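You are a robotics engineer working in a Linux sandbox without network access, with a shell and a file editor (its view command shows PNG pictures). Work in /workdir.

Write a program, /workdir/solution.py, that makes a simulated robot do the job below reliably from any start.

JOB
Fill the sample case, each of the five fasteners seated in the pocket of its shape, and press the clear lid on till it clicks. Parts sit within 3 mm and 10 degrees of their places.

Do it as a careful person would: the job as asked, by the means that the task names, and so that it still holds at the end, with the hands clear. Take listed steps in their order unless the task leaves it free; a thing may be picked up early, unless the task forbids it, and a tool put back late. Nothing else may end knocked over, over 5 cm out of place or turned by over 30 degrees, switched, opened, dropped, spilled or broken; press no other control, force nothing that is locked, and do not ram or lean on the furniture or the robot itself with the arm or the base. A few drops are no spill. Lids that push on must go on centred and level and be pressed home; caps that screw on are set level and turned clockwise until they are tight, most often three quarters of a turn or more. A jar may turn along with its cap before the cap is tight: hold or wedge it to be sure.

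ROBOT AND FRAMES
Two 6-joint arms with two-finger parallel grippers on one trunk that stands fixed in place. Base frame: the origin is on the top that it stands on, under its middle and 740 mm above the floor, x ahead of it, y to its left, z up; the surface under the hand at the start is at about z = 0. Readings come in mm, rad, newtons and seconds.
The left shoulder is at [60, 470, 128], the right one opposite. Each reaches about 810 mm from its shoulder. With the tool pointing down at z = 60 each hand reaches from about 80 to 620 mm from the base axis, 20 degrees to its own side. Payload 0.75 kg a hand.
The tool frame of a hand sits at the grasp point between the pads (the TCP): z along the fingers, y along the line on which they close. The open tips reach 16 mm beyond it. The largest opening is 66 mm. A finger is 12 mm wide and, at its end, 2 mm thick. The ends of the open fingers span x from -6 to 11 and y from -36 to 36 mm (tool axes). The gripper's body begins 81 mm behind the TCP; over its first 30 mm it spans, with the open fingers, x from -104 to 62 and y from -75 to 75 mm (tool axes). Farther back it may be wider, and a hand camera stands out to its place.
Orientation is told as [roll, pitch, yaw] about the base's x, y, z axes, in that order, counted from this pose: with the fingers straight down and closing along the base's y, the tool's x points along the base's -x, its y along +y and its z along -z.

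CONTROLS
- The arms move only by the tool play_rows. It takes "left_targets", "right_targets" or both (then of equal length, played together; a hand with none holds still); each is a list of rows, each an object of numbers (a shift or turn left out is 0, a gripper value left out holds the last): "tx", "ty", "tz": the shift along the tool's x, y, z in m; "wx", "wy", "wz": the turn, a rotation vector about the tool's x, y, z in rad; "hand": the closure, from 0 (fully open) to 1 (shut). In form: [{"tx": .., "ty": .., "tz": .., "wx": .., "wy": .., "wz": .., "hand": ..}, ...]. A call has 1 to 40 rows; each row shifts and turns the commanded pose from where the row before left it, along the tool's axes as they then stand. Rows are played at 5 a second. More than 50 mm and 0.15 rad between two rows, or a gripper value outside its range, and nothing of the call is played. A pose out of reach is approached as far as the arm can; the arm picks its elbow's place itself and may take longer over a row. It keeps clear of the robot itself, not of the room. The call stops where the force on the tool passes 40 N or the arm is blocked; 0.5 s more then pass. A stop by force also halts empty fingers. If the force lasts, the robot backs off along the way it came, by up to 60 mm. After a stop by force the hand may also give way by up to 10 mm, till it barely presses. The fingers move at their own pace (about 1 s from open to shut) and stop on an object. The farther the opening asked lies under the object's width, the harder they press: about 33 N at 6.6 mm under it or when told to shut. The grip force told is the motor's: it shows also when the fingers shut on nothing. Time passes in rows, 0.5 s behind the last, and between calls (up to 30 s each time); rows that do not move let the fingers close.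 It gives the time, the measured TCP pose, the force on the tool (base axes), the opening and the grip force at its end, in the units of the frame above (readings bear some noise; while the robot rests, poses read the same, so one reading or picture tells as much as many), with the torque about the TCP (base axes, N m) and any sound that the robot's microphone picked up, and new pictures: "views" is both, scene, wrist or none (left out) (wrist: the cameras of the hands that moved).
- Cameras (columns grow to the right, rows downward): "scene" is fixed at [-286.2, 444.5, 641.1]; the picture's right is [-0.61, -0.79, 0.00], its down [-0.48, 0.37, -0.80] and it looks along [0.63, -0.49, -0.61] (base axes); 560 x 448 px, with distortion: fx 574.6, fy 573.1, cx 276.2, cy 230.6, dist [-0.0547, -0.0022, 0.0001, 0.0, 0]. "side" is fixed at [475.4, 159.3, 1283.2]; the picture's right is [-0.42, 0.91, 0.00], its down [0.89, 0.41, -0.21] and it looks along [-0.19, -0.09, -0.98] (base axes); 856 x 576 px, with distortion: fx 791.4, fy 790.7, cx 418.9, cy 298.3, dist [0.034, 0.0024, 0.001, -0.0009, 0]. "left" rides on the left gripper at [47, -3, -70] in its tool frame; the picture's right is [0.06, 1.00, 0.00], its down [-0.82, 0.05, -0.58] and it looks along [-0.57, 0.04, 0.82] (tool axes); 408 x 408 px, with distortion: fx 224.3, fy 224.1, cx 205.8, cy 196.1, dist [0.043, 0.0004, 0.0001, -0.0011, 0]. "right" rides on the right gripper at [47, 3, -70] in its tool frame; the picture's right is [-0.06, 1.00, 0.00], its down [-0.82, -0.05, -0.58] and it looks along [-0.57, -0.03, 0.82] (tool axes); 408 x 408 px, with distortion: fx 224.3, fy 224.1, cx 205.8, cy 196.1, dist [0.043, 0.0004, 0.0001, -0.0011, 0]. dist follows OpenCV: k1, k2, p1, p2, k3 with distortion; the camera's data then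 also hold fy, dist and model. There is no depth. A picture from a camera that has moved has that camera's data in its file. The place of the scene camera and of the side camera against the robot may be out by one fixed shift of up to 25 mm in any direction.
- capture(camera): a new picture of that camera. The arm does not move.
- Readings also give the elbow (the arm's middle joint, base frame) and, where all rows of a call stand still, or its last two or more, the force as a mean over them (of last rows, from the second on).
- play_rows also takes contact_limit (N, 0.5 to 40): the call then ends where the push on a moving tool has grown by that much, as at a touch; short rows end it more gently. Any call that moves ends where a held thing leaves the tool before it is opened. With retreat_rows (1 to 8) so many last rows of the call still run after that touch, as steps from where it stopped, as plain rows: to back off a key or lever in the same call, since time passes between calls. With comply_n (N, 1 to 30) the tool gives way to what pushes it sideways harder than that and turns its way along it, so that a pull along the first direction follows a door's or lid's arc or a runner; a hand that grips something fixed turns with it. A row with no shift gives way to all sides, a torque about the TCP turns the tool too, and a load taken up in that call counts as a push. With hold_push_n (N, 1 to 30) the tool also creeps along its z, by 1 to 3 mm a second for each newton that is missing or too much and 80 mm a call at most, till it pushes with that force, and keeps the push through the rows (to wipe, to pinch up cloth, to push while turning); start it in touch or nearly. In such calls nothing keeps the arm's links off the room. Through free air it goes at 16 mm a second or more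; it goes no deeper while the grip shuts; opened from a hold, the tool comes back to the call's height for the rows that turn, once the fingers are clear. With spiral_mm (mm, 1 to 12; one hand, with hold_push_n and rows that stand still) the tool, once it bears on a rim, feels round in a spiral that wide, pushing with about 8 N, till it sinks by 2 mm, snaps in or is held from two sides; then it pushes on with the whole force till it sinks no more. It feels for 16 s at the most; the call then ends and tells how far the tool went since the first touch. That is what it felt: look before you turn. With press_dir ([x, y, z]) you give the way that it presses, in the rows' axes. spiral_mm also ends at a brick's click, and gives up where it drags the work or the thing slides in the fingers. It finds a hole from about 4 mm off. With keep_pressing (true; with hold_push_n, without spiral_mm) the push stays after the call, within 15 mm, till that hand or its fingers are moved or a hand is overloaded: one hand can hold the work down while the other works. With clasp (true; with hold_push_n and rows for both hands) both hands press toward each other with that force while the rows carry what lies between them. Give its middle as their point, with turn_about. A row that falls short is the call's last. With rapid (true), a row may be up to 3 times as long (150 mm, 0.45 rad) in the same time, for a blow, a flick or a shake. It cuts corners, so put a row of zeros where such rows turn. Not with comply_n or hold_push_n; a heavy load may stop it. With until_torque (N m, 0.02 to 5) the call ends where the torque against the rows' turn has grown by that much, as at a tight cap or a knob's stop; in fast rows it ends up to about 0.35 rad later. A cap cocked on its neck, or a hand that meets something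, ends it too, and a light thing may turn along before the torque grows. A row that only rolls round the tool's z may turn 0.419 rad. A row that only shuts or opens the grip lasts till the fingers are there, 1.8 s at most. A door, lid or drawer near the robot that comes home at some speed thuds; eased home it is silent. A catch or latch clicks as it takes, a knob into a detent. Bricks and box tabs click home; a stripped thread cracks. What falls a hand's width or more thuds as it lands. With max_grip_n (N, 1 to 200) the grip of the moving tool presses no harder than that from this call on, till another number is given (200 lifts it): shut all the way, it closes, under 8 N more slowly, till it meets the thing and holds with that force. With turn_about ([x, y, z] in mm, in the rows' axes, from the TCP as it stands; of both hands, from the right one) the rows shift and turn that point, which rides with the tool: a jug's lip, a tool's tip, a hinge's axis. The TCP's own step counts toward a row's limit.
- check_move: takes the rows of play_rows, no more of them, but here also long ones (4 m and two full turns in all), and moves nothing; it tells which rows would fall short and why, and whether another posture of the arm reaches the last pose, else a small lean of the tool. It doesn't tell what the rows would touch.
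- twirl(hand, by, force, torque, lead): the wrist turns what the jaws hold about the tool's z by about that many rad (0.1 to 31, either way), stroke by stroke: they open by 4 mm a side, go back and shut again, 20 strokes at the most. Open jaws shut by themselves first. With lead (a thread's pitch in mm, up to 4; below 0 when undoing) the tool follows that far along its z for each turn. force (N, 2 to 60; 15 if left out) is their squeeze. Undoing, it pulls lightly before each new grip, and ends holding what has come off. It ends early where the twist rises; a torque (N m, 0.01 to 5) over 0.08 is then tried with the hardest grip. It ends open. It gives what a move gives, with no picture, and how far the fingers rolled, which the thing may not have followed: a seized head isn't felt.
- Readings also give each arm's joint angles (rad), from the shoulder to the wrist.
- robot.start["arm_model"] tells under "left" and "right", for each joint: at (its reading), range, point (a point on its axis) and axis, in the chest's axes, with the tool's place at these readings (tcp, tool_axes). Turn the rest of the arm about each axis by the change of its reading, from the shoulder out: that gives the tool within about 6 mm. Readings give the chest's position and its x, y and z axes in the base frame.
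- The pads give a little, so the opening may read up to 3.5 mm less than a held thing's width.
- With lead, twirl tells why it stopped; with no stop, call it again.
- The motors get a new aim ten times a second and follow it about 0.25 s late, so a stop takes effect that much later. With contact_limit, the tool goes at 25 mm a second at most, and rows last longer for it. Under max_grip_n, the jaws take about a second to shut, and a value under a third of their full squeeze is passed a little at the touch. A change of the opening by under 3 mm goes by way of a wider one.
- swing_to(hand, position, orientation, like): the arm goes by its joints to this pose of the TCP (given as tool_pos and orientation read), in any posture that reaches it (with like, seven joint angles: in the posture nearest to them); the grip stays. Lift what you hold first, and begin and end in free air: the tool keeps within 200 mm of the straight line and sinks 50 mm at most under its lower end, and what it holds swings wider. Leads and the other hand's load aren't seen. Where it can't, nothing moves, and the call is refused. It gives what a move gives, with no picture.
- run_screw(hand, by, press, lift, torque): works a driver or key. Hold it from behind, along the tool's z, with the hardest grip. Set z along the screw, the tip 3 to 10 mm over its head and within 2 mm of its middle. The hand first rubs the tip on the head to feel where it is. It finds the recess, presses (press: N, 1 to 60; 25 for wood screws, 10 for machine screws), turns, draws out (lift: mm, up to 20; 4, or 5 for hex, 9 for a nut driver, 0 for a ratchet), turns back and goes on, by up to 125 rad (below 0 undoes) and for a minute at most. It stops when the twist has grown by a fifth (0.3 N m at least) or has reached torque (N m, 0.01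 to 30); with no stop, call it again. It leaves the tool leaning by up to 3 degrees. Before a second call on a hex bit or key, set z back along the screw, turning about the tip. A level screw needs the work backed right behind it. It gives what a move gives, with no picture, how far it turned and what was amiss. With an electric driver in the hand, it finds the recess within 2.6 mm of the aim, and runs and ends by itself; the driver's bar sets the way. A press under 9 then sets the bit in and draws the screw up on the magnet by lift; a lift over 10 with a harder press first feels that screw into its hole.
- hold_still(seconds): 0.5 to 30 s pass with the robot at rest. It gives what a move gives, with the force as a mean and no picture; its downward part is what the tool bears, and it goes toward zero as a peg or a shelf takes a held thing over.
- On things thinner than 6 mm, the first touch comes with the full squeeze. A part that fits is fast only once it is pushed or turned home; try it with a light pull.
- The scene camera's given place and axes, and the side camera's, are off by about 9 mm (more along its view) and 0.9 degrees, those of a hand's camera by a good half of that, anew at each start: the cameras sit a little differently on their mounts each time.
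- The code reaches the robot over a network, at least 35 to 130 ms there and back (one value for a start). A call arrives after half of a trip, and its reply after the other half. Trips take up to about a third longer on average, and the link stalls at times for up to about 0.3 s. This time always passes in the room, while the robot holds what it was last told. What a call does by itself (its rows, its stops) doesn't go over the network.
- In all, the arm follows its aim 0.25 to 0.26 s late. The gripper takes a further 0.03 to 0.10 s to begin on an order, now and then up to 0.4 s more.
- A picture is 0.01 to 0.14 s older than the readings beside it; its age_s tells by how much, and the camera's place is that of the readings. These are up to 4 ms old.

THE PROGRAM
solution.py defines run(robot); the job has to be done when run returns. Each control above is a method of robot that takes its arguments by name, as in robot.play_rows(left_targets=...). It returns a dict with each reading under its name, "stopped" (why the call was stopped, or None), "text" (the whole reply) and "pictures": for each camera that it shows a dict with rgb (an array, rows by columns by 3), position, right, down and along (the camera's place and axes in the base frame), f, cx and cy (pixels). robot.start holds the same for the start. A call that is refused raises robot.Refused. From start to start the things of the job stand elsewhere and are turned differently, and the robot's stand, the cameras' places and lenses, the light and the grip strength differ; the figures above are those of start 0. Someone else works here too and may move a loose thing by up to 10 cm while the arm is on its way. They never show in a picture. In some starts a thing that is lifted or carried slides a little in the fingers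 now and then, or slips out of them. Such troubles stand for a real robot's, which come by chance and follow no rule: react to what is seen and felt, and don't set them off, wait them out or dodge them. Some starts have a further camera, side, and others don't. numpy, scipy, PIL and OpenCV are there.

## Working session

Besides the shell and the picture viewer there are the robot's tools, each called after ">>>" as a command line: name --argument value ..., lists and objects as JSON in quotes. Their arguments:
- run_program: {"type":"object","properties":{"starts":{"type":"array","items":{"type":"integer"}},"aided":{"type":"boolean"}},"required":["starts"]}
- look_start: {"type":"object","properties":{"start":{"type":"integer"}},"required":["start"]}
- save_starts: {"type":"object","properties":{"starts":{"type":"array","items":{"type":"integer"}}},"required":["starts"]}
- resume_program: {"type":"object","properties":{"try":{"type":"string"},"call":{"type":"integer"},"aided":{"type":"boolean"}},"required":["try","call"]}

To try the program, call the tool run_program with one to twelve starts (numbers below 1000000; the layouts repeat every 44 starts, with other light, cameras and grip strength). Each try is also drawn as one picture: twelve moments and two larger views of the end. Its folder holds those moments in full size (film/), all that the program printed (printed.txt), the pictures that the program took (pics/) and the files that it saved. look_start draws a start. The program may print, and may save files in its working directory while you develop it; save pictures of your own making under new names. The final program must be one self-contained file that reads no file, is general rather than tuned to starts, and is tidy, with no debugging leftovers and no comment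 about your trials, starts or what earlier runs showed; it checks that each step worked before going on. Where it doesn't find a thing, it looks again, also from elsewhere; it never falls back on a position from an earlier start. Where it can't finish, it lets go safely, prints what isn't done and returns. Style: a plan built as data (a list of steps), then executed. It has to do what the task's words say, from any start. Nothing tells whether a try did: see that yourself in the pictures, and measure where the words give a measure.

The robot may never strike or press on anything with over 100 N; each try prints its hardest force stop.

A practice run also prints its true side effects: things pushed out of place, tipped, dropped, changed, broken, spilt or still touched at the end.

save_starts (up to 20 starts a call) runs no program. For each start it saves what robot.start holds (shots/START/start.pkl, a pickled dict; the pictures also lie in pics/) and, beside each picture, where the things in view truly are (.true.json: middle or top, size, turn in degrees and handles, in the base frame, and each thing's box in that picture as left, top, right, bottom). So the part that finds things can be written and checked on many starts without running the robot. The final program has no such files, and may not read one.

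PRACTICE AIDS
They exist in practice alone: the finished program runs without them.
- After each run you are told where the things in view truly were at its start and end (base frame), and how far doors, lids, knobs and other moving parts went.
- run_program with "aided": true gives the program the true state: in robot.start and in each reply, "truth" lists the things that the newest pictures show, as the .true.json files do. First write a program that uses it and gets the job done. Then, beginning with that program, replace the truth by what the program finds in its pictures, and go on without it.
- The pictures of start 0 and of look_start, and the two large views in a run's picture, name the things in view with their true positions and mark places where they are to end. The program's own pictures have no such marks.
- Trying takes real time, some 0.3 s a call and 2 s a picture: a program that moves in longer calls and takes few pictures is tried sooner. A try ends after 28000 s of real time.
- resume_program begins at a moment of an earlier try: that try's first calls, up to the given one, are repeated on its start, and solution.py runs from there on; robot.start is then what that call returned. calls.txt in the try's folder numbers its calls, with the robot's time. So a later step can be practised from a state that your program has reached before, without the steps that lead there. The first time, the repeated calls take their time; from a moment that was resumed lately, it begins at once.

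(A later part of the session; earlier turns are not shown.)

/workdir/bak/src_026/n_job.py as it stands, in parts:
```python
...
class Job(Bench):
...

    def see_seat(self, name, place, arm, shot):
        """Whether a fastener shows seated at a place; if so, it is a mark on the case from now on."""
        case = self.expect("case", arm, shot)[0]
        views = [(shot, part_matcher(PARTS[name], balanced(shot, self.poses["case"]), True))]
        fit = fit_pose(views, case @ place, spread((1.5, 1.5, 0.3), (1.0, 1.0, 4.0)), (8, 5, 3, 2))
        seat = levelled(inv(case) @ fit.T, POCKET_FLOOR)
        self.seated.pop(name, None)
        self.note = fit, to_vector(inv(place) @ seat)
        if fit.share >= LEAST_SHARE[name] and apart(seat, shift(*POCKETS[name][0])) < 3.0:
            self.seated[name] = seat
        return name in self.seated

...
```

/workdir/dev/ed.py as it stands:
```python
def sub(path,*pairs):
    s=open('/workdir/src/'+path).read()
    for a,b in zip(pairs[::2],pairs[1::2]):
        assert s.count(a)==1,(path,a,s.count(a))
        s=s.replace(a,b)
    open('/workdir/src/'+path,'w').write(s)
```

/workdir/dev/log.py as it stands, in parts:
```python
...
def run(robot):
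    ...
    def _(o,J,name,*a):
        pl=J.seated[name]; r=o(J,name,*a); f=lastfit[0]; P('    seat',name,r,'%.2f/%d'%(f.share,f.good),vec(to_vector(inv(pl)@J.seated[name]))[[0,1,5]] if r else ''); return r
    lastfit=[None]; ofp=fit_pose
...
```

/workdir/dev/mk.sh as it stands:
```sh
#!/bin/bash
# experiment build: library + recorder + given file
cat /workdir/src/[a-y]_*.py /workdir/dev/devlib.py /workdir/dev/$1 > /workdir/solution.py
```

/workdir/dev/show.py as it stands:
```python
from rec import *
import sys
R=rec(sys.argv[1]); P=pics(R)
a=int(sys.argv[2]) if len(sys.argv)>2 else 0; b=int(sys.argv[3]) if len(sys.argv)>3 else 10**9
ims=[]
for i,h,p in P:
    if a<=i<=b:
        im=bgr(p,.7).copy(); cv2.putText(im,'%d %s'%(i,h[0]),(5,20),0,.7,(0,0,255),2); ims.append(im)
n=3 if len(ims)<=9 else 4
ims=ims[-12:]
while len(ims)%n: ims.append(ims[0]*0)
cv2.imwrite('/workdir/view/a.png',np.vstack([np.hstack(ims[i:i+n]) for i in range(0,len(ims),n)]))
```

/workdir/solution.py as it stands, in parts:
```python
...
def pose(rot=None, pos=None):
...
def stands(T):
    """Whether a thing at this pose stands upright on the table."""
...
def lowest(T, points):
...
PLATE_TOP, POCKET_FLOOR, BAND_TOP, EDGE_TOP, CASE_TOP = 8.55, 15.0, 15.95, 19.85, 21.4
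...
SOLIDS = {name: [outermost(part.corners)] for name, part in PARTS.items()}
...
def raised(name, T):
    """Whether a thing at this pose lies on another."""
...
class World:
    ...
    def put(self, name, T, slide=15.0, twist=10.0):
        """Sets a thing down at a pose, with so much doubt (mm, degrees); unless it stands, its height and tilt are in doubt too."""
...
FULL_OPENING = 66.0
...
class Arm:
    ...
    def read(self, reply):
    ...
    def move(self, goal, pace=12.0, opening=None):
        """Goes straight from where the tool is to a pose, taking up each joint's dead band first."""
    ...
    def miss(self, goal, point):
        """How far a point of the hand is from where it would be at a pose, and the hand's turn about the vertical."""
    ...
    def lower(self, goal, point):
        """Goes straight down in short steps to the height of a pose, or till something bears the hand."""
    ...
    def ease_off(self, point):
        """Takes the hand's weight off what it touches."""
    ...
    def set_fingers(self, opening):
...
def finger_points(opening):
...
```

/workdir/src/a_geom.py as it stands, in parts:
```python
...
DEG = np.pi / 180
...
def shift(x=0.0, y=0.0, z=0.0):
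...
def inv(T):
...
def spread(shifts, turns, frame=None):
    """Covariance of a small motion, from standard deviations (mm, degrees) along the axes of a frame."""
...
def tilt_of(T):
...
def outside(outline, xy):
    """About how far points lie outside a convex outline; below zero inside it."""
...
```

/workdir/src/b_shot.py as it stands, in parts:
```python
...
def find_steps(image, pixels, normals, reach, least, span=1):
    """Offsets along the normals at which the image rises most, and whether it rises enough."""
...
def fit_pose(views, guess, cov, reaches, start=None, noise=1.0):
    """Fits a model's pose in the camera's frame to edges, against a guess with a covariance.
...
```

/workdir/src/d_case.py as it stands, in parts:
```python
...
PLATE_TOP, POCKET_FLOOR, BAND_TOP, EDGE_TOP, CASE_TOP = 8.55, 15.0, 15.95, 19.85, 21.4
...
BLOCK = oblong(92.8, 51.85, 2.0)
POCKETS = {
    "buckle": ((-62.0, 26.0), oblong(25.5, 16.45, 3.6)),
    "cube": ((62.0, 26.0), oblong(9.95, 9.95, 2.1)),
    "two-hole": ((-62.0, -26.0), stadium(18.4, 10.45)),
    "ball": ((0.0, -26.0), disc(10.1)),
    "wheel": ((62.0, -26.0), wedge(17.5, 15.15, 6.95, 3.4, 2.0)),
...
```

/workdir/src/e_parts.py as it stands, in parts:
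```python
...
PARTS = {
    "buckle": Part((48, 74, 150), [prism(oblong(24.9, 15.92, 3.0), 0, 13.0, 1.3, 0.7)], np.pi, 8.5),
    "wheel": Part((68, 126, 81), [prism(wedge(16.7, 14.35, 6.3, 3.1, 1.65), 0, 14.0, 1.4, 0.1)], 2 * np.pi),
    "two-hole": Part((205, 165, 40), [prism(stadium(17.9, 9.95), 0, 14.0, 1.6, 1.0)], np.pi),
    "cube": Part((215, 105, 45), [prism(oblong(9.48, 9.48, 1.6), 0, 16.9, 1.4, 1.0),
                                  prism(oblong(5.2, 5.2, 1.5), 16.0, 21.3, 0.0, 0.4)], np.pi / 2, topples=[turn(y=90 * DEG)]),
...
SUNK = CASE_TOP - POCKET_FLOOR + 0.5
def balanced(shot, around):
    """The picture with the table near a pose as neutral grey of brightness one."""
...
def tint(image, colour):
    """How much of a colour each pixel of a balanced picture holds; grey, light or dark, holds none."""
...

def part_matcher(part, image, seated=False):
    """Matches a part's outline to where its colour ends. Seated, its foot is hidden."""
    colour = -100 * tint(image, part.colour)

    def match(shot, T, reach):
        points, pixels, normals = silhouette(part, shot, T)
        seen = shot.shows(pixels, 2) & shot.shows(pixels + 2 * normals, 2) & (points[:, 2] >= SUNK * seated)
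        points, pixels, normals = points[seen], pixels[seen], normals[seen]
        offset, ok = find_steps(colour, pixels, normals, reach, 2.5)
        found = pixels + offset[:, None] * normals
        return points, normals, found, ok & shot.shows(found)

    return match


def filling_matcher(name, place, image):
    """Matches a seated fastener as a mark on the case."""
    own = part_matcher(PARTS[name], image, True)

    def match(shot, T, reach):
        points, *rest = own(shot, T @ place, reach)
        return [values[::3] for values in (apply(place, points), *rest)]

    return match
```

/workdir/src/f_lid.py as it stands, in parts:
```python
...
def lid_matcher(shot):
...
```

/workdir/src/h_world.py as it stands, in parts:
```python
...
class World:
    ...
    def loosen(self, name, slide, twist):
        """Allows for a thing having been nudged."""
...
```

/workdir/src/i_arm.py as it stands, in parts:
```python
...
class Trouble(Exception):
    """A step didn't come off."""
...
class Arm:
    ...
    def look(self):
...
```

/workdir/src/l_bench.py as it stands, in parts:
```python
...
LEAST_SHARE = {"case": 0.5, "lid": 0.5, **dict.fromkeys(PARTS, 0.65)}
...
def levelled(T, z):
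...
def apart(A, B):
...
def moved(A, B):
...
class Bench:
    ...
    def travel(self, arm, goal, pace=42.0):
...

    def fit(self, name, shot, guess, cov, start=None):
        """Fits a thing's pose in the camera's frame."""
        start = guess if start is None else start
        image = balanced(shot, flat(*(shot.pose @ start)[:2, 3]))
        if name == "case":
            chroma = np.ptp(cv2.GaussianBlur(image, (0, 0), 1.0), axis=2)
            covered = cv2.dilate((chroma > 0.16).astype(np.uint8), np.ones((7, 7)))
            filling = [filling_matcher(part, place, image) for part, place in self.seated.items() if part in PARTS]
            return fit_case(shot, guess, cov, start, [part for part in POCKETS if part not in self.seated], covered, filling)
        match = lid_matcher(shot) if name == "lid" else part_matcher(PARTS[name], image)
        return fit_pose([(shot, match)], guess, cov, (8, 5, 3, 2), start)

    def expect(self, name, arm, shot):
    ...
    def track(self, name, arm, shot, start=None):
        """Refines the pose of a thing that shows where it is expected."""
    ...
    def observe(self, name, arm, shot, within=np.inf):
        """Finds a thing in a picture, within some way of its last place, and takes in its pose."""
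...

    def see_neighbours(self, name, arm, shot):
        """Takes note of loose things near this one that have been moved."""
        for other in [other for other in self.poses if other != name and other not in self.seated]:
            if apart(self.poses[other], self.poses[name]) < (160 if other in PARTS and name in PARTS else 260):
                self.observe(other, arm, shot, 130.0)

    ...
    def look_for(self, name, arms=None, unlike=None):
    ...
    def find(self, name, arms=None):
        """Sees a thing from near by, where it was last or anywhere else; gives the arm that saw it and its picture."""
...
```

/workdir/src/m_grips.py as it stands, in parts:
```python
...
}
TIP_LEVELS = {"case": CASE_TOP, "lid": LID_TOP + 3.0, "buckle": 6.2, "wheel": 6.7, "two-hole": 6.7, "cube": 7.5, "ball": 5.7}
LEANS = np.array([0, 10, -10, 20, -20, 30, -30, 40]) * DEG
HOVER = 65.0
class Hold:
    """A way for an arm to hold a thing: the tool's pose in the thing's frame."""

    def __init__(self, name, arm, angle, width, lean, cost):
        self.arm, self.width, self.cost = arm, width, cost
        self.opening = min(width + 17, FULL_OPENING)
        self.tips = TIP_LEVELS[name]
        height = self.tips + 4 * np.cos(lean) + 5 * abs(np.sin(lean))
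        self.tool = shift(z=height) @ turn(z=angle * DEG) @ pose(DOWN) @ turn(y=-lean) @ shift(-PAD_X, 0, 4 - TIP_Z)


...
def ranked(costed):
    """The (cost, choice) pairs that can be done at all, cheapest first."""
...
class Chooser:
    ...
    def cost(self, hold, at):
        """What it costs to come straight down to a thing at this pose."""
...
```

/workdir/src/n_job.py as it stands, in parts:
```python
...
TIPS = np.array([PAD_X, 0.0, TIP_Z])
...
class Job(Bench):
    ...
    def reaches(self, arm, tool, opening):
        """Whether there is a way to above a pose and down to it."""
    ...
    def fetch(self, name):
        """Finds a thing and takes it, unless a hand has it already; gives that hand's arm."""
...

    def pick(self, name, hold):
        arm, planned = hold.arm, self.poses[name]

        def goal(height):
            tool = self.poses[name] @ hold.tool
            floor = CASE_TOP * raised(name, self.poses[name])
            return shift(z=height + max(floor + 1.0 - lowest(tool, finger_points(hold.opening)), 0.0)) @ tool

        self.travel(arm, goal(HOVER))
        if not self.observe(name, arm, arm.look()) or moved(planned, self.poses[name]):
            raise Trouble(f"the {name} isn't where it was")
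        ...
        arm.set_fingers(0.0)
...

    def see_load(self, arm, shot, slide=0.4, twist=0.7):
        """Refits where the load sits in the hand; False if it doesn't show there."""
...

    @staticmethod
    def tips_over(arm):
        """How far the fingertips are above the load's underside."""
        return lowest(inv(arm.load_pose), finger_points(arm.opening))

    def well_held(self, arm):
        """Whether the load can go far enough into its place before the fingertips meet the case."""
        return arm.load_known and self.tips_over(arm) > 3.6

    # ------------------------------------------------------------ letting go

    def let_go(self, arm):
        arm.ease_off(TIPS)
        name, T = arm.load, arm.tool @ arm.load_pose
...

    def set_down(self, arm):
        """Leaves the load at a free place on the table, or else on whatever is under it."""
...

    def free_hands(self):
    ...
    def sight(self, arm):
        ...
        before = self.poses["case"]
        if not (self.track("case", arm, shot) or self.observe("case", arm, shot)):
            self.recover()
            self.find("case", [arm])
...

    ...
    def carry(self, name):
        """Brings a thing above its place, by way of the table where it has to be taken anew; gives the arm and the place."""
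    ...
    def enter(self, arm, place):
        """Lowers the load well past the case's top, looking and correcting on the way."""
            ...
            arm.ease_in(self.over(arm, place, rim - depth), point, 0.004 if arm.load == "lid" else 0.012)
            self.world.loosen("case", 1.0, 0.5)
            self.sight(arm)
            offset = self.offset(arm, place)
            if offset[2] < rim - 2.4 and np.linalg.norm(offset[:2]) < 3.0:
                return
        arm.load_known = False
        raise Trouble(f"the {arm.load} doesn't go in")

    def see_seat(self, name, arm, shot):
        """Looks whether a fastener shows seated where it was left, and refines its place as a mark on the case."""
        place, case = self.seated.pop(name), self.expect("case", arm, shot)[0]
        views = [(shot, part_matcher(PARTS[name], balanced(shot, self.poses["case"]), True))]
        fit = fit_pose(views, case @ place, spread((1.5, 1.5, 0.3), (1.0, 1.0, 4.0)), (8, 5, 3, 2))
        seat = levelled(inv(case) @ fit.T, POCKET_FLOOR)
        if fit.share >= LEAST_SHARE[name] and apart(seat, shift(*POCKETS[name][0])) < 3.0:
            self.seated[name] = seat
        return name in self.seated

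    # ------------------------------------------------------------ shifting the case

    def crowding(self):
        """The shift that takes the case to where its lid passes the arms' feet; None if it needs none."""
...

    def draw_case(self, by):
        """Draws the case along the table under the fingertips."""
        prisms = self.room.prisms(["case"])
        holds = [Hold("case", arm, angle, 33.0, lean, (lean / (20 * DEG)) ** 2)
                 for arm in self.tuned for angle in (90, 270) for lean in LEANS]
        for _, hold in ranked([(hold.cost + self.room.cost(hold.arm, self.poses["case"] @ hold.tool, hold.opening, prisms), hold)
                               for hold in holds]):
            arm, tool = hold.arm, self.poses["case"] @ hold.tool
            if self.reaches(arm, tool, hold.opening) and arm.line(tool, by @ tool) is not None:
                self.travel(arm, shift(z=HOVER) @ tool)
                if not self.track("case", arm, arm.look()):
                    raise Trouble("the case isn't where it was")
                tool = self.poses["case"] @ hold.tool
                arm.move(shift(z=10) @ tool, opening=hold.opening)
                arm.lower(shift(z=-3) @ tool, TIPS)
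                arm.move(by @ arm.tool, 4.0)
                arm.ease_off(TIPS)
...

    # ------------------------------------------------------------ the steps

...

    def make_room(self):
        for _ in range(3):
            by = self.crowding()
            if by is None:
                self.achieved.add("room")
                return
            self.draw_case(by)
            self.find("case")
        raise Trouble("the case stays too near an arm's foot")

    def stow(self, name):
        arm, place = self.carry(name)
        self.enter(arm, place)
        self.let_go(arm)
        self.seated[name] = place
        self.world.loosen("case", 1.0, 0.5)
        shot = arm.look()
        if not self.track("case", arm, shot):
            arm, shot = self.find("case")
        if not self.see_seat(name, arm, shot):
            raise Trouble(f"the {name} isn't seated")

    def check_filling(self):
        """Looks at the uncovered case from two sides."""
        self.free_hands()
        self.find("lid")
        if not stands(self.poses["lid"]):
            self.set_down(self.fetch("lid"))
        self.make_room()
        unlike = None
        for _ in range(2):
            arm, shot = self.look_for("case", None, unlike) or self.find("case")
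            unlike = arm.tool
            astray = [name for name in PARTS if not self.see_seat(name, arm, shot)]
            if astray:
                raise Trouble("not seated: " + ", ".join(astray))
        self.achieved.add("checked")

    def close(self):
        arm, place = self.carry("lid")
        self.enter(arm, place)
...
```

```bash
cd /workdir/dev && python - <<'E'
from ed import sub
sub('e_parts.py','''def part_matcher(part, image, seated=False):
    """Matches a part's outline to where its colour ends. Seated, its foot is hidden."""
    colour = -100 * tint(image, part.colour)
''','''def part_matcher(part, image, sunk):
    """Matches a part's outline, above the depth that it is sunk by, to where its colour ends."""
    colour, pale = tint(image, part.colour), np.linalg.norm(part.colour - part.colour.mean()) / 540
    rough = pale * np.tanh(cv2.GaussianBlur(colour, (0, 0), 0.7) / pale)
''','(points[:, 2] >= SUNK * seated)','(points[:, 2] >= sunk)',
'''        offset, ok = find_steps(colour, pixels, normals, reach, 2.5)
''','''        offset, ok = find_steps(-rough, pixels, normals, reach, 0.009) if reach > 4 else find_steps(-colour, pixels, normals, reach, 0.014)
''','own = part_matcher(PARTS[name], image, True)','own = part_matcher(PARTS[name], image, SUNK)')
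sub('l_bench.py','''        match = lid_matcher(shot) if name == "lid" else part_matcher(PARTS[name], image)
''','''        match = lid_matcher(shot) if name == "lid" else part_matcher(PARTS[name], image, self.sunk(shot.pose @ start))
''','''    def fit(self, name, shot, guess, cov, start=None):
''','''    def sunk(self, T):
        """How much of an upright fastener at this pose the case hides."""
        on_case = tilt_of(T) < 45 * DEG and outside(BLOCK, (inv(self.poses["case"]) @ T)[:3, 3]) < 0
        return SUNK + POCKET_FLOOR - T[2, 3] if on_case else -1.0

    def fit(self, name, shot, guess, cov, start=None):
''')
sub('n_job.py','''    def see_seat(self, name, arm, shot):
        """Looks whether a fastener shows seated where it was left, and refines its place as a mark on the case."""
        place, case = self.seated.pop(name), self.expect("case", arm, shot)[0]
        views = [(shot, part_matcher(PARTS[name], balanced(shot, self.poses["case"]), True))]
        fit = fit_pose(views, case @ place, spread((1.5, 1.5, 0.3), (1.0, 1.0, 4.0)), (8, 5, 3, 2))
        seat = levelled(inv(case) @ fit.T, POCKET_FLOOR)
        if fit.share >= LEAST_SHARE[name] and apart(seat, shift(*POCKETS[name][0])) < 3.0:
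            self.seated[name] = seat
        return name in self.seated
''','''    def see_seat(self, name, place, arm, shot):
        """Looks whether a fastener shows seated at its place, and keeps it as a mark on the case if so."""
        case = self.expect("case", arm, shot)[0]
        fit = self.fit(name, shot, case @ place, spread((1.5, 1.5, 0.3), (1.0, 1.0, 4.0)))
        seat = levelled(inv(case) @ fit.T, POCKET_FLOOR)
        if fit.share < LEAST_SHARE[name] or apart(seat, shift(*POCKETS[name][0])) > 3.0:
            return False
        self.seated[name] = seat
        return True
''',
'''        self.seated[name] = place
        self.world.loosen("case", 1.0, 0.5)
        shot = arm.look()
        if not self.track("case", arm, shot):
            arm, shot = self.find("case")
        if not self.see_seat(name, arm, shot):
            raise Trouble(f"the {name} isn't seated")
''','''        self.world.loosen("case", 1.0, 0.5)
        shot = arm.look()
        if not (self.track("case", arm, shot, name) and self.see_seat(name, place, arm, shot)):
            if not self.see_seat(name, place, *self.find("case")):
                raise Trouble(f"the {name} isn't seated")
''')
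E
grep -n "seated" ../src/*.py
```

```text
../src/e_parts.py:97:    """Matches a seated fastener as a mark on the case."""
../src/l_bench.py:35:        self.seated = {}
../src/l_bench.py:104:            filling = [filling_matcher(part, place, image) for part, place in self.seated.items() if part in PARTS]
../src/l_bench.py:105:            return fit_case(shot, guess, cov, start, [part for part in POCKETS if part not in self.seated], covered, filling)
../src/l_bench.py:114:        for name, place in self.seated.items():
../src/l_bench.py:146:        for other in [other for other in self.poses if other != name and other not in self.seated]:
../src/m_grips.py:45:        self.beside_case = self.room.prisms([name, "case"] + list(bench.seated) * (name == "lid"))
../src/n_job.py:9:    """The steps of the job; achieved and seated tell what holds so far."""
../src/n_job.py:189:        """Looks whether a fastener shows seated at its place, and keeps it as a mark on the case if so."""
../src/n_job.py:195:        self.seated[name] = seat
../src/n_job.py:253:                raise Trouble(f"the {name} isn't seated")
../src/n_job.py:268:                raise Trouble("not seated: " + ", ".join(astray))
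../src/o_run.py:19:        holds = job.achieved.union(job.seated)
```

```bash
cd /workdir/dev && python - <<'E'
import re
s=open('/workdir/src/n_job.py').read()
def cut(a,b,new):
    global s
    i=s.index(a); j=s.index(b,i); s=s[:i]+new+s[j:]
cut('    def pick(self, name, hold):','    def see_load(','''    def grasp(self, name, hold):
        """Comes down on a thing, looking on the way, and shuts the fingers on it."""
        arm, planned = hold.arm, self.poses[name]

        def goal(height):
            tool = self.poses[name] @ hold.tool
            floor = CASE_TOP * raised(name, self.poses[name])
            return shift(z=height + max(floor + 1.0 - lowest(tool, finger_points(hold.opening)), 0.0)) @ tool

        self.travel(arm, goal(HOVER))
        if not self.follow_up(name, arm, arm.look()) or moved(planned, self.poses[name]):
            raise Trouble(f"the {name} isn't where it was")
        arm.move(goal(SOLIDS[name][-1][:, 2].max() - hold.tips + 9), 15.0, hold.opening)
        if not self.track(name, arm, arm.look()):
            raise Trouble(f"the {name} isn't where it was")
        arm.move(goal(8.0), 8.0)
        arm.lower(goal(0.5), TIPS)
        if arm.miss(goal(0.0), TIPS)[2] < -1.2:
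            arm.move(goal(0.0))
        arm.set_fingers(0.0)
        arm.hold = hold
        if not -4.5 < arm.opening - hold.width < 2.5:
            self.release(arm)
            raise Trouble(f"the fingers missed the {name}")

    def pick(self, name, hold):
        self.grasp(name, hold)
        arm = hold.arm
        lying, squared = inv(arm.tool) @ self.poses[name], inv(hold.tool)
        arm.load, arm.load_pose = name, pose(squared[:3, :3], (lying[0, 3], 0.0, lying[2, 3]))
        standing = stands(self.poses.pop(name))
        doubt = ((1.5, 1.5, 0.3), (1.0, 1.0, 3.0)) if standing else (2.0, 6.0)
        arm.load_known = self.see_load(arm, arm.look(), *doubt) and standing

''')
cut('    def let_go(self, arm):','    def set_down(','''    @staticmethod
    def release(arm):
        arm.ease_off(TIPS)
        arm.load = None
        arm.set_fingers(min(max(arm.hold.opening, arm.opening + 12), FULL_OPENING))
        arm.move(shift(z=45) @ arm.tool)

    def let_go(self, arm):
        name, T = arm.load, arm.tool @ arm.load_pose
        self.world.put(name, T if raised(name, T) or tilt_of(T) > 45 * DEG else levelled(T, 0.0))
        self.release(arm)

''')
s=s.replace('''        if not (self.track("case", arm, shot) or self.observe("case", arm, shot)):
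''','''        if not self.follow_up("case", arm, shot):
''')
cut('    def see_seat(','    # ------------------------------------------------------------ shifting the case','''    def see_seat(self, name, arm, shot):
        """Whether a fastener shows seated where it was left; refines its place as a mark on the case."""
        case = self.expect("case", arm, shot)[0]
        fit = self.fit(name, shot, case @ self.seated[name], spread((1.5, 1.5, 0.3), (1.0, 1.0, 4.0)))
        seat = levelled(inv(case) @ fit.T, POCKET_FLOOR)
        if fit.share < LEAST_SHARE[name] or apart(seat, shift(*POCKETS[name][0])) > 3.0:
            return False
        self.seated[name] = seat
        return True

''')
cut('    def draw_case(','    # ------------------------------------------------------------ the steps','''    def draw_case(self, by):
        """Draws the case along the table by a bridge between two empty pockets."""
        prisms, case = self.room.prisms(["case"]), self.poses["case"]
        holds = [Hold("case", arm, angle, width, lean, (lean / (20 * DEG)) ** 2, middle)
                 for arm in self.tuned for middle, width in BRIDGES for angle in (0, 180) for lean in LEANS]
        for _, hold in ranked([(hold.cost + self.room.cost(hold.arm, case @ hold.tool, hold.opening, prisms), hold) for hold in holds]):
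            arm, tool = hold.arm, case @ hold.tool
            if self.reaches(arm, tool, hold.opening) and self.room.cost(arm, by @ tool, hold.opening, prisms) < np.inf:
                self.grasp("case", hold)
                self.world.put("case", by @ self.poses["case"])
                arm.move(shift(z=2) @ by @ arm.tool, 5.0)
                self.release(arm)
                return
        raise Trouble("no way to shift the case")

''')
cut('    def make_room(','    def close(','''    def make_room(self):
        for _ in range(3):
            if self.crowding() is not None:
                self.find("case")
            by = self.crowding()
            if by is None:
                self.achieved.add("room")
                return
            self.draw_case(by)
        raise Trouble("the case stays too near an arm's foot")

    def stow(self, name):
        arm, place = self.carry(name)
        self.enter(arm, place)
        self.let_go(arm)
        self.seated[name] = place
        self.world.loosen("case", 1.0, 0.5)
        shot = arm.look()
        if not (self.track("case", arm, shot) and self.see_seat(name, arm, shot) or self.see_seat(name, *self.find("case"))):
            del self.seated[name]
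            raise Trouble(f"the {name} isn't seated")

    def check_filling(self):
        """Looks at the uncovered case till each fastener has shown seated from two sides."""
        self.free_hands()
        self.find("lid")
        if not stands(self.poses["lid"]):
            self.set_down(self.fetch("lid"))
        unlike, sightings = None, Counter()
        for _ in range(3):
            arm, shot = self.look_for("case", None, unlike) or self.find("case")
            unlike = arm.tool
            sightings.update(name for name in PARTS if self.see_seat(name, arm, shot))
            astray = [name for name in PARTS if sightings[name] < 2]
            if not astray:
                self.achieved.add("checked")
                return
        for name in astray:
            del self.seated[name]
        raise Trouble("not seated: " + ", ".join(astray))

''')
open('/workdir/src/n_job.py','w').write(s)
from ed import sub
sub('l_bench.py','''    def see_neighbours(''','''    def follow_up(self, name, arm, shot):
        """Sees a thing in a picture, where it is expected or elsewhere."""
        return self.track(name, arm, shot) or self.observe(name, arm, shot)

    def see_neighbours(''')
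sub('m_grips.py','TIP_LEVELS = {"case": CASE_TOP,','''# The middles and widths of the case's bridges between two pockets.
BRIDGES = [((-62.0, -3.0), 25.1), ((62.0, 0.5), 31.0)]
TIP_LEVELS = {"case": POCKET_FLOOR + 2.0,''','''width, lean, cost):
''','''width, lean, cost, middle=(0.0, 0.0)):
''','self.tool = shift(z=height) @','self.tool = shift(*middle, height) @')
sub('n_job.py','''            if self.crowding() is not None:
                self.find("case")
            by = self.crowding()
            if by is None:
                self.achieved.add("room")
                return
            self.draw_case(by)
''','''            self.find("case")
            by = self.crowding()
            if by is None:
                self.achieved.add("room")
                return
            self.draw_case(by)
''')
E
sed -i 's/pl=J.seated\[name\]; r=o(J,name,\*a)/pl=J.seated[name]; r=o(J,name,*a)/' log.py; cd ..; bash dev/mk.sh log.py; python -c "import ast;ast.parse(open('solution.py').read())"
```

```text
(no output)
```

>>> run_program --starts '[9,11,30,12,15,16,17,19]' --aided true

```text
start 9: the program ran to its end; ended at 401 s after 382 calls; force stops 0; side effects: none; picture: runs/032_start9/film.png
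truly, at the start (base frame, mm): sample case middle [108.0, 277.0, 11.0], turned -97.0 degrees; two-hole stopper middle [102.0, 36.0, 7.0], turned 91.0 degrees; ball stopper middle [240.0, 40.0, 11.0], turned 154.0 degrees; wheel stopper middle [315.0, 365.0, 7.0], turned 10.0 degrees; strap buckle middle [335.0, 202.0, 7.0], turned 100.0 degrees; cube stopper middle [248.0, 155.0, 11.0], turned 23.0 degrees; case lid middle [413.0, 40.0, 25.0], turned 110.0 degrees; leaflet middle [554.0, -430.0, 133.0], turned -90.0 degrees; dispenser foot middle [275.0, -430.0, 49.0], turned -90.0 degrees; spool middle [255.0, -600.0, 29.0], turned -90.0 degrees; empty spool middle [365.0, -670.0, 29.0], turned -90.0 degrees; scrap tray middle [285.0, -230.0, 13.0], turned -90.0 degrees; stock carton middle [595.0, 470.0, 60.0], turned -88.0 degrees; stock carton middle [605.0, 200.0, 50.0], turned -93.0 degrees
truly, at the end (base frame, mm): sample case middle [115.0, 242.0, 11.0], turned -96.0 degrees; two-hole stopper middle [96.0, 307.0, 22.0], turned 84.0 degrees; ball stopper middle [89.0, 247.0, 26.0], turned -179.0 degrees; wheel stopper middle [82.0, 184.0, 22.0], turned -96.0 degrees; strap buckle middle [148.0, 301.0, 22.0], turned 84.0 degrees; cube stopper middle [134.0, 178.0, 26.0], turned 174.0 degrees; case lid middle [115.0, 242.0, 34.0], turned -97.0 degrees; leaflet middle [554.0, -430.0, 133.0], turned -90.0 degrees; dispenser foot middle [275.0, -430.0, 49.0], turned -90.0 degrees; spool middle [255.0, -600.0, 29.0], turned -90.0 degrees; empty spool middle [365.0, -670.0, 29.0], turned -90.0 degrees; stock carton middle [595.0, 470.0, 60.0], turned -88.0 degrees; scrap tray middle [285.0, -230.0, 13.0], turned -90.0 degrees; stock carton middle [605.0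, 200.0, 50.0], turned -93.0 degrees
The case is filled and its lid has clicked home.

start 11: the program ran to its end; ended at 570 s after 466 calls; force stops 0; side effects: none; picture: runs/032_start11/film.png
truly, at the start (base frame, mm): sample case middle [117.0, 287.0, 11.0], turned -32.0 degrees; two-hole stopper middle [250.0, 69.0, 7.0], turned 174.0 degrees; ball stopper middle [263.0, 283.0, 11.0], turned 136.0 degrees; wheel stopper middle [439.0, 307.0, 7.0], turned -25.0 degrees; strap buckle middle [372.0, -144.0, 7.0], turned -102.0 degrees; cube stopper middle [242.0, 143.0, 11.0], turned 170.0 degrees; case lid middle [368.0, 127.0, 25.0], turned -94.0 degrees; scrap tray middle [335.0, -280.0, 13.0], turned -90.0 degrees; stock carton middle [645.0, 420.0, 60.0], turned -88.0 degrees; stock carton middle [655.0, 150.0, 50.0], turned -93.0 degrees
truly, at the end (base frame, mm): sample case middle [116.0, 253.0, 11.0], turned -32.0 degrees; two-hole stopper middle [50.0, 265.0, 22.0], turned 147.0 degrees; ball stopper middle [102.0, 232.0, 26.0], turned 104.0 degrees; wheel stopper middle [154.0, 198.0, 22.0], turned -32.0 degrees; strap buckle middle [77.0, 309.0, 22.0], turned -32.0 degrees; cube stopper middle [182.0, 242.0, 26.0], turned -123.0 degrees; case lid middle [116.0, 253.0, 34.0], turned -33.0 degrees; dispenser foot middle [325.0, -480.0, 49.0], turned -90.0 degrees; leaflet middle [604.0, -480.0, 133.0], turned -90.0 degrees; scrap tray middle [335.0, -280.0, 13.0], turned -90.0 degrees; spool middle [305.0, -650.0, 29.0], turned -90.0 degrees; stock carton middle [645.0, 420.0, 60.0], turned -88.0 degrees; empty spool middle [415.0, -720.0, 29.0], turned -90.0 degrees; stock carton middle [655.0, 150.0, 50.0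], turned -93.0 degrees
seat the buckle: the buckle isn't where it was
press the lid on: stopped in row 8 (left hand): the held thing left the tool; the commanded pose is now the measured one
The case is filled and its lid has clicked home.

start 30: the program ran to its end; ended at 390 s after 352 calls; force stops 0; side effects: none; picture: runs/032_start30/film.png
truly, at the start (base frame, mm): sample case middle [178.0, -50.0, 11.0], turned 54.0 degrees; two-hole stopper middle [173.0, 115.0, 7.0], turned -65.0 degrees; ball stopper middle [291.0, 311.0, 11.0], turned -33.0 degrees; wheel stopper middle [480.0, 228.0, 7.0], turned -53.0 degrees; strap buckle middle [274.0, 179.0, 7.0], turned 141.0 degrees; cube stopper middle [254.0, 270.0, 11.0], turned 98.0 degrees; case lid middle [353.0, 445.0, 25.0], turned -18.0 degrees; dispenser foot middle [325.0, -480.0, 49.0], turned -90.0 degrees; leaflet middle [604.0, -480.0, 133.0], turned -90.0 degrees; spool middle [305.0, -650.0, 29.0], turned -90.0 degrees; scrap tray middle [335.0, -280.0, 13.0], turned -90.0 degrees; empty spool middle [415.0, -720.0, 29.0], turned -90.0 degrees
truly, at the end (base frame, mm): sample case middle [178.0, -51.0, 11.0], turned 54.0 degrees; two-hole stopper middle [163.0, -116.0, 22.0], turned 54.0 degrees; ball stopper middle [200.0, -65.0, 26.0], turned 92.0 degrees; wheel stopper middle [235.0, -16.0, 22.0], turned 54.0 degrees; strap buckle middle [121.0, -86.0, 22.0], turned -126.0 degrees; cube stopper middle [193.0, 15.0, 26.0], turned -36.0 degrees; case lid middle [178.0, -51.0, 34.0], turned -126.0 degrees; dispenser foot middle [325.0, -480.0, 49.0], turned -90.0 degrees; scrap tray middle [335.0, -280.0, 13.0], turned -90.0 degrees; leaflet middle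 [604.0, -480.0, 133.0], turned -90.0 degrees; spool middle [305.0, -650.0, 29.0], turned -90.0 degrees; stock carton middle [645.0, 420.0, 60.0], turned -88.0 degrees; empty spool middle [415.0, -720.0, 29.0], turned -90.0 degrees; stock carton middle [655.0, 150.0, 50.0], turned -93.0 degrees
The case is filled and its lid has clicked home.

start 12: the program ran to its end; ended at 439 s after 387 calls; force stops 0; side effects: none; picture: runs/032_start12/film.png
truly, at the start (base frame, mm): sample case middle [217.0, 92.0, 11.0], turned 178.0 degrees; two-hole stopper middle [280.0, -87.0, 7.0], turned 129.0 degrees; ball stopper middle [260.0, 249.0, 11.0], turned 57.0 degrees; wheel stopper middle [370.0, 337.0, 7.0], turned -176.0 degrees; strap buckle middle [502.0, -31.0, 7.0], turned 125.0 degrees; cube stopper middle [447.0, 362.0, 11.0], turned -127.0 degrees; case lid middle [496.0, 136.0, 25.0], turned -94.0 degrees; scrap tray middle [335.0, -280.0, 13.0], turned -90.0 degrees; stock carton middle [655.0, 150.0, 50.0], turned -93.0 degrees; stock carton middle [645.0, 420.0, 60.0], turned -88.0 degrees
truly, at the end (base frame, mm): sample case middle [217.0, 93.0, 11.0], turned 178.0 degrees; two-hole stopper middle [279.0, 117.0, 22.0], turned 178.0 degrees; ball stopper middle [216.0, 120.0, 26.0], turned -108.0 degrees; wheel stopper middle [155.0, 122.0, 22.0], turned 178.0 degrees; strap buckle middle [277.0, 65.0, 22.0], turned 178.0 degrees; cube stopper middle [154.0, 70.0, 26.0], turned 178.0 degrees; case lid middle [217.0, 93.0, 34.0], turned -2.0 degrees; dispenser foot middle [325.0, -480.0, 49.0], turned -90.0 degrees; scrap tray middle [335.0, -280.0, 13.0], turned -90.0 degrees; leaflet middle [604.0, -480.0, 133.0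], turned -90.0 degrees; spool middle [305.0, -650.0, 29.0], turned -90.0 degrees; stock carton middle [645.0, 420.0, 60.0], turned -88.0 degrees; empty spool middle [415.0, -720.0, 29.0], turned -90.0 degrees; stock carton middle [655.0, 150.0, 50.0], turned -93.0 degrees
The case is filled and its lid has clicked home.

start 15: the program ran to its end; ended at 441 s after 383 calls; force stops 0; side effects: none; picture: runs/032_start15/film.png
truly, at the start (base frame, mm): sample case middle [204.0, 94.0, 11.0], turned -10.0 degrees; two-hole stopper middle [337.0, -125.0, 7.0], turned -155.0 degrees; ball stopper middle [431.0, 32.0, 11.0], turned -172.0 degrees; wheel stopper middle [189.0, 384.0, 7.0], turned -93.0 degrees; strap buckle middle [499.0, 59.0, 7.0], turned -62.0 degrees; cube stopper middle [319.0, 417.0, 11.0], turned 74.0 degrees; case lid middle [435.0, 256.0, 25.0], turned -72.0 degrees; scrap tray middle [335.0, -280.0, 13.0], turned -90.0 degrees; stock carton middle [655.0, 150.0, 50.0], turned -93.0 degrees; stock carton middle [645.0, 420.0, 60.0], turned -88.0 degrees
truly, at the end (base frame, mm): sample case middle [204.0, 95.0, 11.0], turned -9.0 degrees; two-hole stopper middle [138.0, 80.0, 22.0], turned 172.0 degrees; ball stopper middle [200.0, 71.0, 26.0], turned -110.0 degrees; wheel stopper middle [261.0, 60.0, 22.0], turned -9.0 degrees; strap buckle middle [147.0, 131.0, 22.0], turned -10.0 degrees; cube stopper middle [269.0, 111.0, 26.0], turned 170.0 degrees; case lid middle [204.0, 95.0, 34.0], turned 171.0 degrees; dispenser foot middle [325.0, -480.0, 49.0], turned -90.0 degrees; scrap tray middle [335.0, -280.0, 13.0], turned -90.0 degrees; leaflet middle [604.0, -480.0, 133.0], turned -90.0 degrees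; spool middle [305.0, -650.0, 29.0], turned -90.0 degrees; stock carton middle [645.0, 420.0, 60.0], turned -88.0 degrees; empty spool middle [415.0, -720.0, 29.0], turned -90.0 degrees; stock carton middle [655.0, 150.0, 50.0], turned -93.0 degrees
The case is filled and its lid has clicked home.

start 16: the program ran to its end; ended at 409 s after 381 calls; force stops 0; side effects: none; picture: runs/032_start16/film.png
truly, at the start (base frame, mm): sample case middle [376.0, 332.0, 11.0], turned -145.0 degrees; two-hole stopper middle [168.0, -12.0, 7.0], turned 87.0 degrees; ball stopper middle [189.0, 139.0, 11.0], turned -12.0 degrees; wheel stopper middle [217.0, 41.0, 7.0], turned 26.0 degrees; strap buckle middle [201.0, -115.0, 7.0], turned -107.0 degrees; cube stopper middle [228.0, 223.0, 11.0], turned -162.0 degrees; case lid middle [371.0, 125.0, 25.0], turned 178.0 degrees; leaflet middle [554.0, -480.0, 133.0], turned -90.0 degrees; dispenser foot middle [275.0, -480.0, 49.0], turned -90.0 degrees; spool middle [255.0, -650.0, 29.0], turned -90.0 degrees; scrap tray middle [285.0, -280.0, 13.0], turned -90.0 degrees; empty spool middle [365.0, -720.0, 29.0], turned -90.0 degrees; stock carton middle [595.0, 420.0, 60.0], turned -88.0 degrees
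truly, at the end (base frame, mm): sample case middle [377.0, 332.0, 11.0], turned -145.0 degrees; two-hole stopper middle [413.0, 389.0, 22.0], turned 35.0 degrees; ball stopper middle [361.0, 353.0, 26.0], turned -172.0 degrees; wheel stopper middle [311.0, 318.0, 22.0], turned -145.0 degrees; strap buckle middle [442.0, 346.0, 22.0], turned 35.0 degrees; cube stopper middle [341.0, 276.0, 26.0], turned -145.0 degrees; case lid middle [377.0, 332.0, 34.0], turned 35.0 degrees; leaflet middle [554.0, -480.0, 133.0], turned -90.0 degrees; dispenser foot middle [275.0, -480.0, 49.0], turned -90.0 degrees; stock carton middle [595.0, 420.0, 60.0], turned -88.0 degrees; scrap tray middle [285.0, -280.0, 13.0], turned -90.0 degrees; spool middle [255.0, -650.0, 29.0], turned -90.0 degrees; empty spool middle [365.0, -720.0, 29.0], turned -90.0 degrees; stock carton middle [605.0, 150.0, 50.0], turned -93.0 degrees
seat the ball: the ball isn't where it was
The case is filled and its lid has clicked home.

start 17: the program ran to its end; ended at 473 s after 399 calls; force stops 0; side effects: none; picture: runs/032_start17/film.png
truly, at the start (base frame, mm): sample case middle [199.0, 199.0, 11.0], turned 11.0 degrees; two-hole stopper middle [371.0, -131.0, 7.0], turned -152.0 degrees; ball stopper middle [422.0, 191.0, 11.0], turned 173.0 degrees; wheel stopper middle [275.0, 351.0, 7.0], turned 10.0 degrees; strap buckle middle [207.0, 37.0, 7.0], turned -106.0 degrees; cube stopper middle [420.0, 328.0, 11.0], turned -147.0 degrees; case lid middle [440.0, 52.0, 25.0], turned 112.0 degrees; dispenser foot middle [325.0, -480.0, 49.0], turned -90.0 degrees; leaflet middle [604.0, -480.0, 133.0], turned -90.0 degrees; spool middle [305.0, -650.0, 29.0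], turned -90.0 degrees; scrap tray middle [335.0, -280.0, 13.0], turned -90.0 degrees; empty spool middle [415.0, -720.0, 29.0], turned -90.0 degrees; stock carton middle [645.0, 420.0, 60.0], turned -88.0 degrees
truly, at the end (base frame, mm): sample case middle [199.0, 200.0, 11.0], turned 11.0 degrees; two-hole stopper middle [142.0, 163.0, 22.0], turned -170.0 degrees; ball stopper middle [203.0, 176.0, 26.0], turned -120.0 degrees; wheel stopper middle [264.0, 187.0, 22.0], turned 10.0 degrees; strap buckle middle [133.0, 214.0, 22.0], turned -169.0 degrees; cube stopper middle [254.0, 238.0, 26.0], turned 10.0 degrees; case lid middle [199.0, 200.0, 34.0], turned 11.0 degrees; dispenser foot middle [325.0, -480.0, 49.0], turned -90.0 degrees; scrap tray middle [335.0, -280.0, 13.0], turned -90.0 degrees; leaflet middle [604.0, -480.0, 133.0], turned -90.0 degrees; spool middle [305.0, -650.0, 29.0], turned -90.0 degrees; stock carton middle [645.0, 420.0, 60.0], turned -88.0 degrees; empty spool middle [415.0, -720.0, 29.0], turned -90.0 degrees; stock carton middle [655.0, 150.0, 50.0], turned -93.0 degrees
seat the two-hole: the two-hole isn't where it was
The case is filled and its lid has clicked home.

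start 19: the program ran to its end; ended at 540 s after 441 calls; force stops 0; side effects: none; picture: runs/032_start19/film.png
truly, at the start (base frame, mm): sample case middle [218.0, 88.0, 11.0], turned -62.0 degrees; two-hole stopper middle [394.0, 16.0, 7.0], turned -174.0 degrees; ball stopper middle [531.0, 13.0, 11.0], turned 163.0 degrees; wheel stopper middle [398.0, 392.0, 7.0], turned 40.0 degrees; strap buckle middle [323.0, -137.0, 7.0], turned 77.0 degrees; cube stopper middle [292.0, 357.0, 11.0], turned 0.0 degrees; case lid middle [422.0, 165.0, 25.0], turned -107.0 degrees; scrap tray middle [335.0, -280.0, 13.0], turned -90.0 degrees; stock carton middle [655.0, 150.0, 50.0], turned -93.0 degrees; stock carton middle [645.0, 420.0, 60.0], turned -88.0 degrees; dispenser foot middle [325.0, -480.0, 49.0], turned -90.0 degrees
truly, at the end (base frame, mm): sample case middle [218.0, 89.0, 11.0], turned -62.0 degrees; two-hole stopper middle [166.0, 131.0, 22.0], turned -62.0 degrees; ball stopper middle [607.0, 11.0, 11.0], turned 165.0 degrees; wheel stopper middle [225.0, 22.0, 22.0], turned -61.0 degrees; strap buckle middle [212.0, 156.0, 22.0], turned -61.0 degrees; cube stopper middle [271.0, 47.0, 26.0], turned 119.0 degrees; case lid middle [422.0, 165.0, 25.0], turned -107.0 degrees; dispenser foot middle [325.0, -480.0, 49.0], turned -90.0 degrees; scrap tray middle [335.0, -280.0, 13.0], turned -90.0 degrees; leaflet middle [604.0, -480.0, 133.0], turned -90.0 degrees; spool middle [305.0, -650.0, 29.0], turned -90.0 degrees; empty spool middle [415.0, -720.0, 29.0], turned -90.0 degrees
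seat the ball: the ball isn't where it was
seat the ball: no way to take the ball
seat the ball: the ball is nowhere to be seen
seat the ball: the ball is nowhere to be seen
seat the ball: no way to take the ball
seat the ball: the ball is nowhere to be seen
seat the ball: the ball is nowhere to be seen
seat the ball: no way to take the ball
Not done: seat the ball; check the filling; press the lid on
```

```bash
cd /workdir; grep -n "ball" runs/032_start19/exp.txt | cut -c1-230; cd dev; python show.py 032_start19 335 441
```

```text
6:46   find ball (522,-3,0,0°) (531,16,-0,-5°) calls 3 ball 0.86/42 ball 0.81/46 ball 0.80/36 ball 0.78/35 ball 1.00/56
45:290   find ball (524,10,12,26° TILT 124) (529,13,-0,26°) calls 3 ball 0.89/42 ball 0.87/39 ball 0.81/35 ball 0.81/35 ball 1.00/53
46:291   pick ball left (529,13,-0,26°) lean 30 r 655 t=357
47:295     opening 36.0   ball 1.00/74 ball 0.00/0
48:295 >> seat the ball: the ball isn't where it was
49:299   find ball (529,14,0,26°) (605,11,-0,27°) calls 3 ball 0.82/33 ball 0.53/21 ball 0.49/20 ball 0.54/22 ball 1.00/42
50:299 >> seat the ball: no way to take the ball
51:330   find ball (605,11,-0,27°) (605,11,-0,27°) calls 31
52:330 >> seat the ball: the ball is nowhere to be seen
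53:361   find ball (605,11,-0,27°) (605,11,-0,27°) calls 31
54:361 >> seat the ball: the ball is nowhere to be seen
55:368   find ball (605,11,-0,27°) (608,12,0,1°) calls 7 ball 0.41/22 ball 0.84/38 ball 0.88/42 ball 0.44/23 ball 1.00/51
56:368 >> seat the ball: no way to take the ball
57:400   find ball (608,12,0,1°) (608,12,0,1°) calls 32
58:400 >> seat the ball: the ball is nowhere to be seen
59:431   find ball (608,12,0,1°) (608,12,0,1°) calls 31
60:431 >> seat the ball: the ball is nowhere to be seen
61:440   find ball (608,12,0,1°) (607,12,0,-4°) calls 9 ball 0.85/40 ball 0.85/40 ball 0.37/19 ball 0.81/34 ball 1.00/52
62:440 >> seat the ball: no way to take the ball
63:441 >> Not done: seat the ball; check the filling; press the lid on
```

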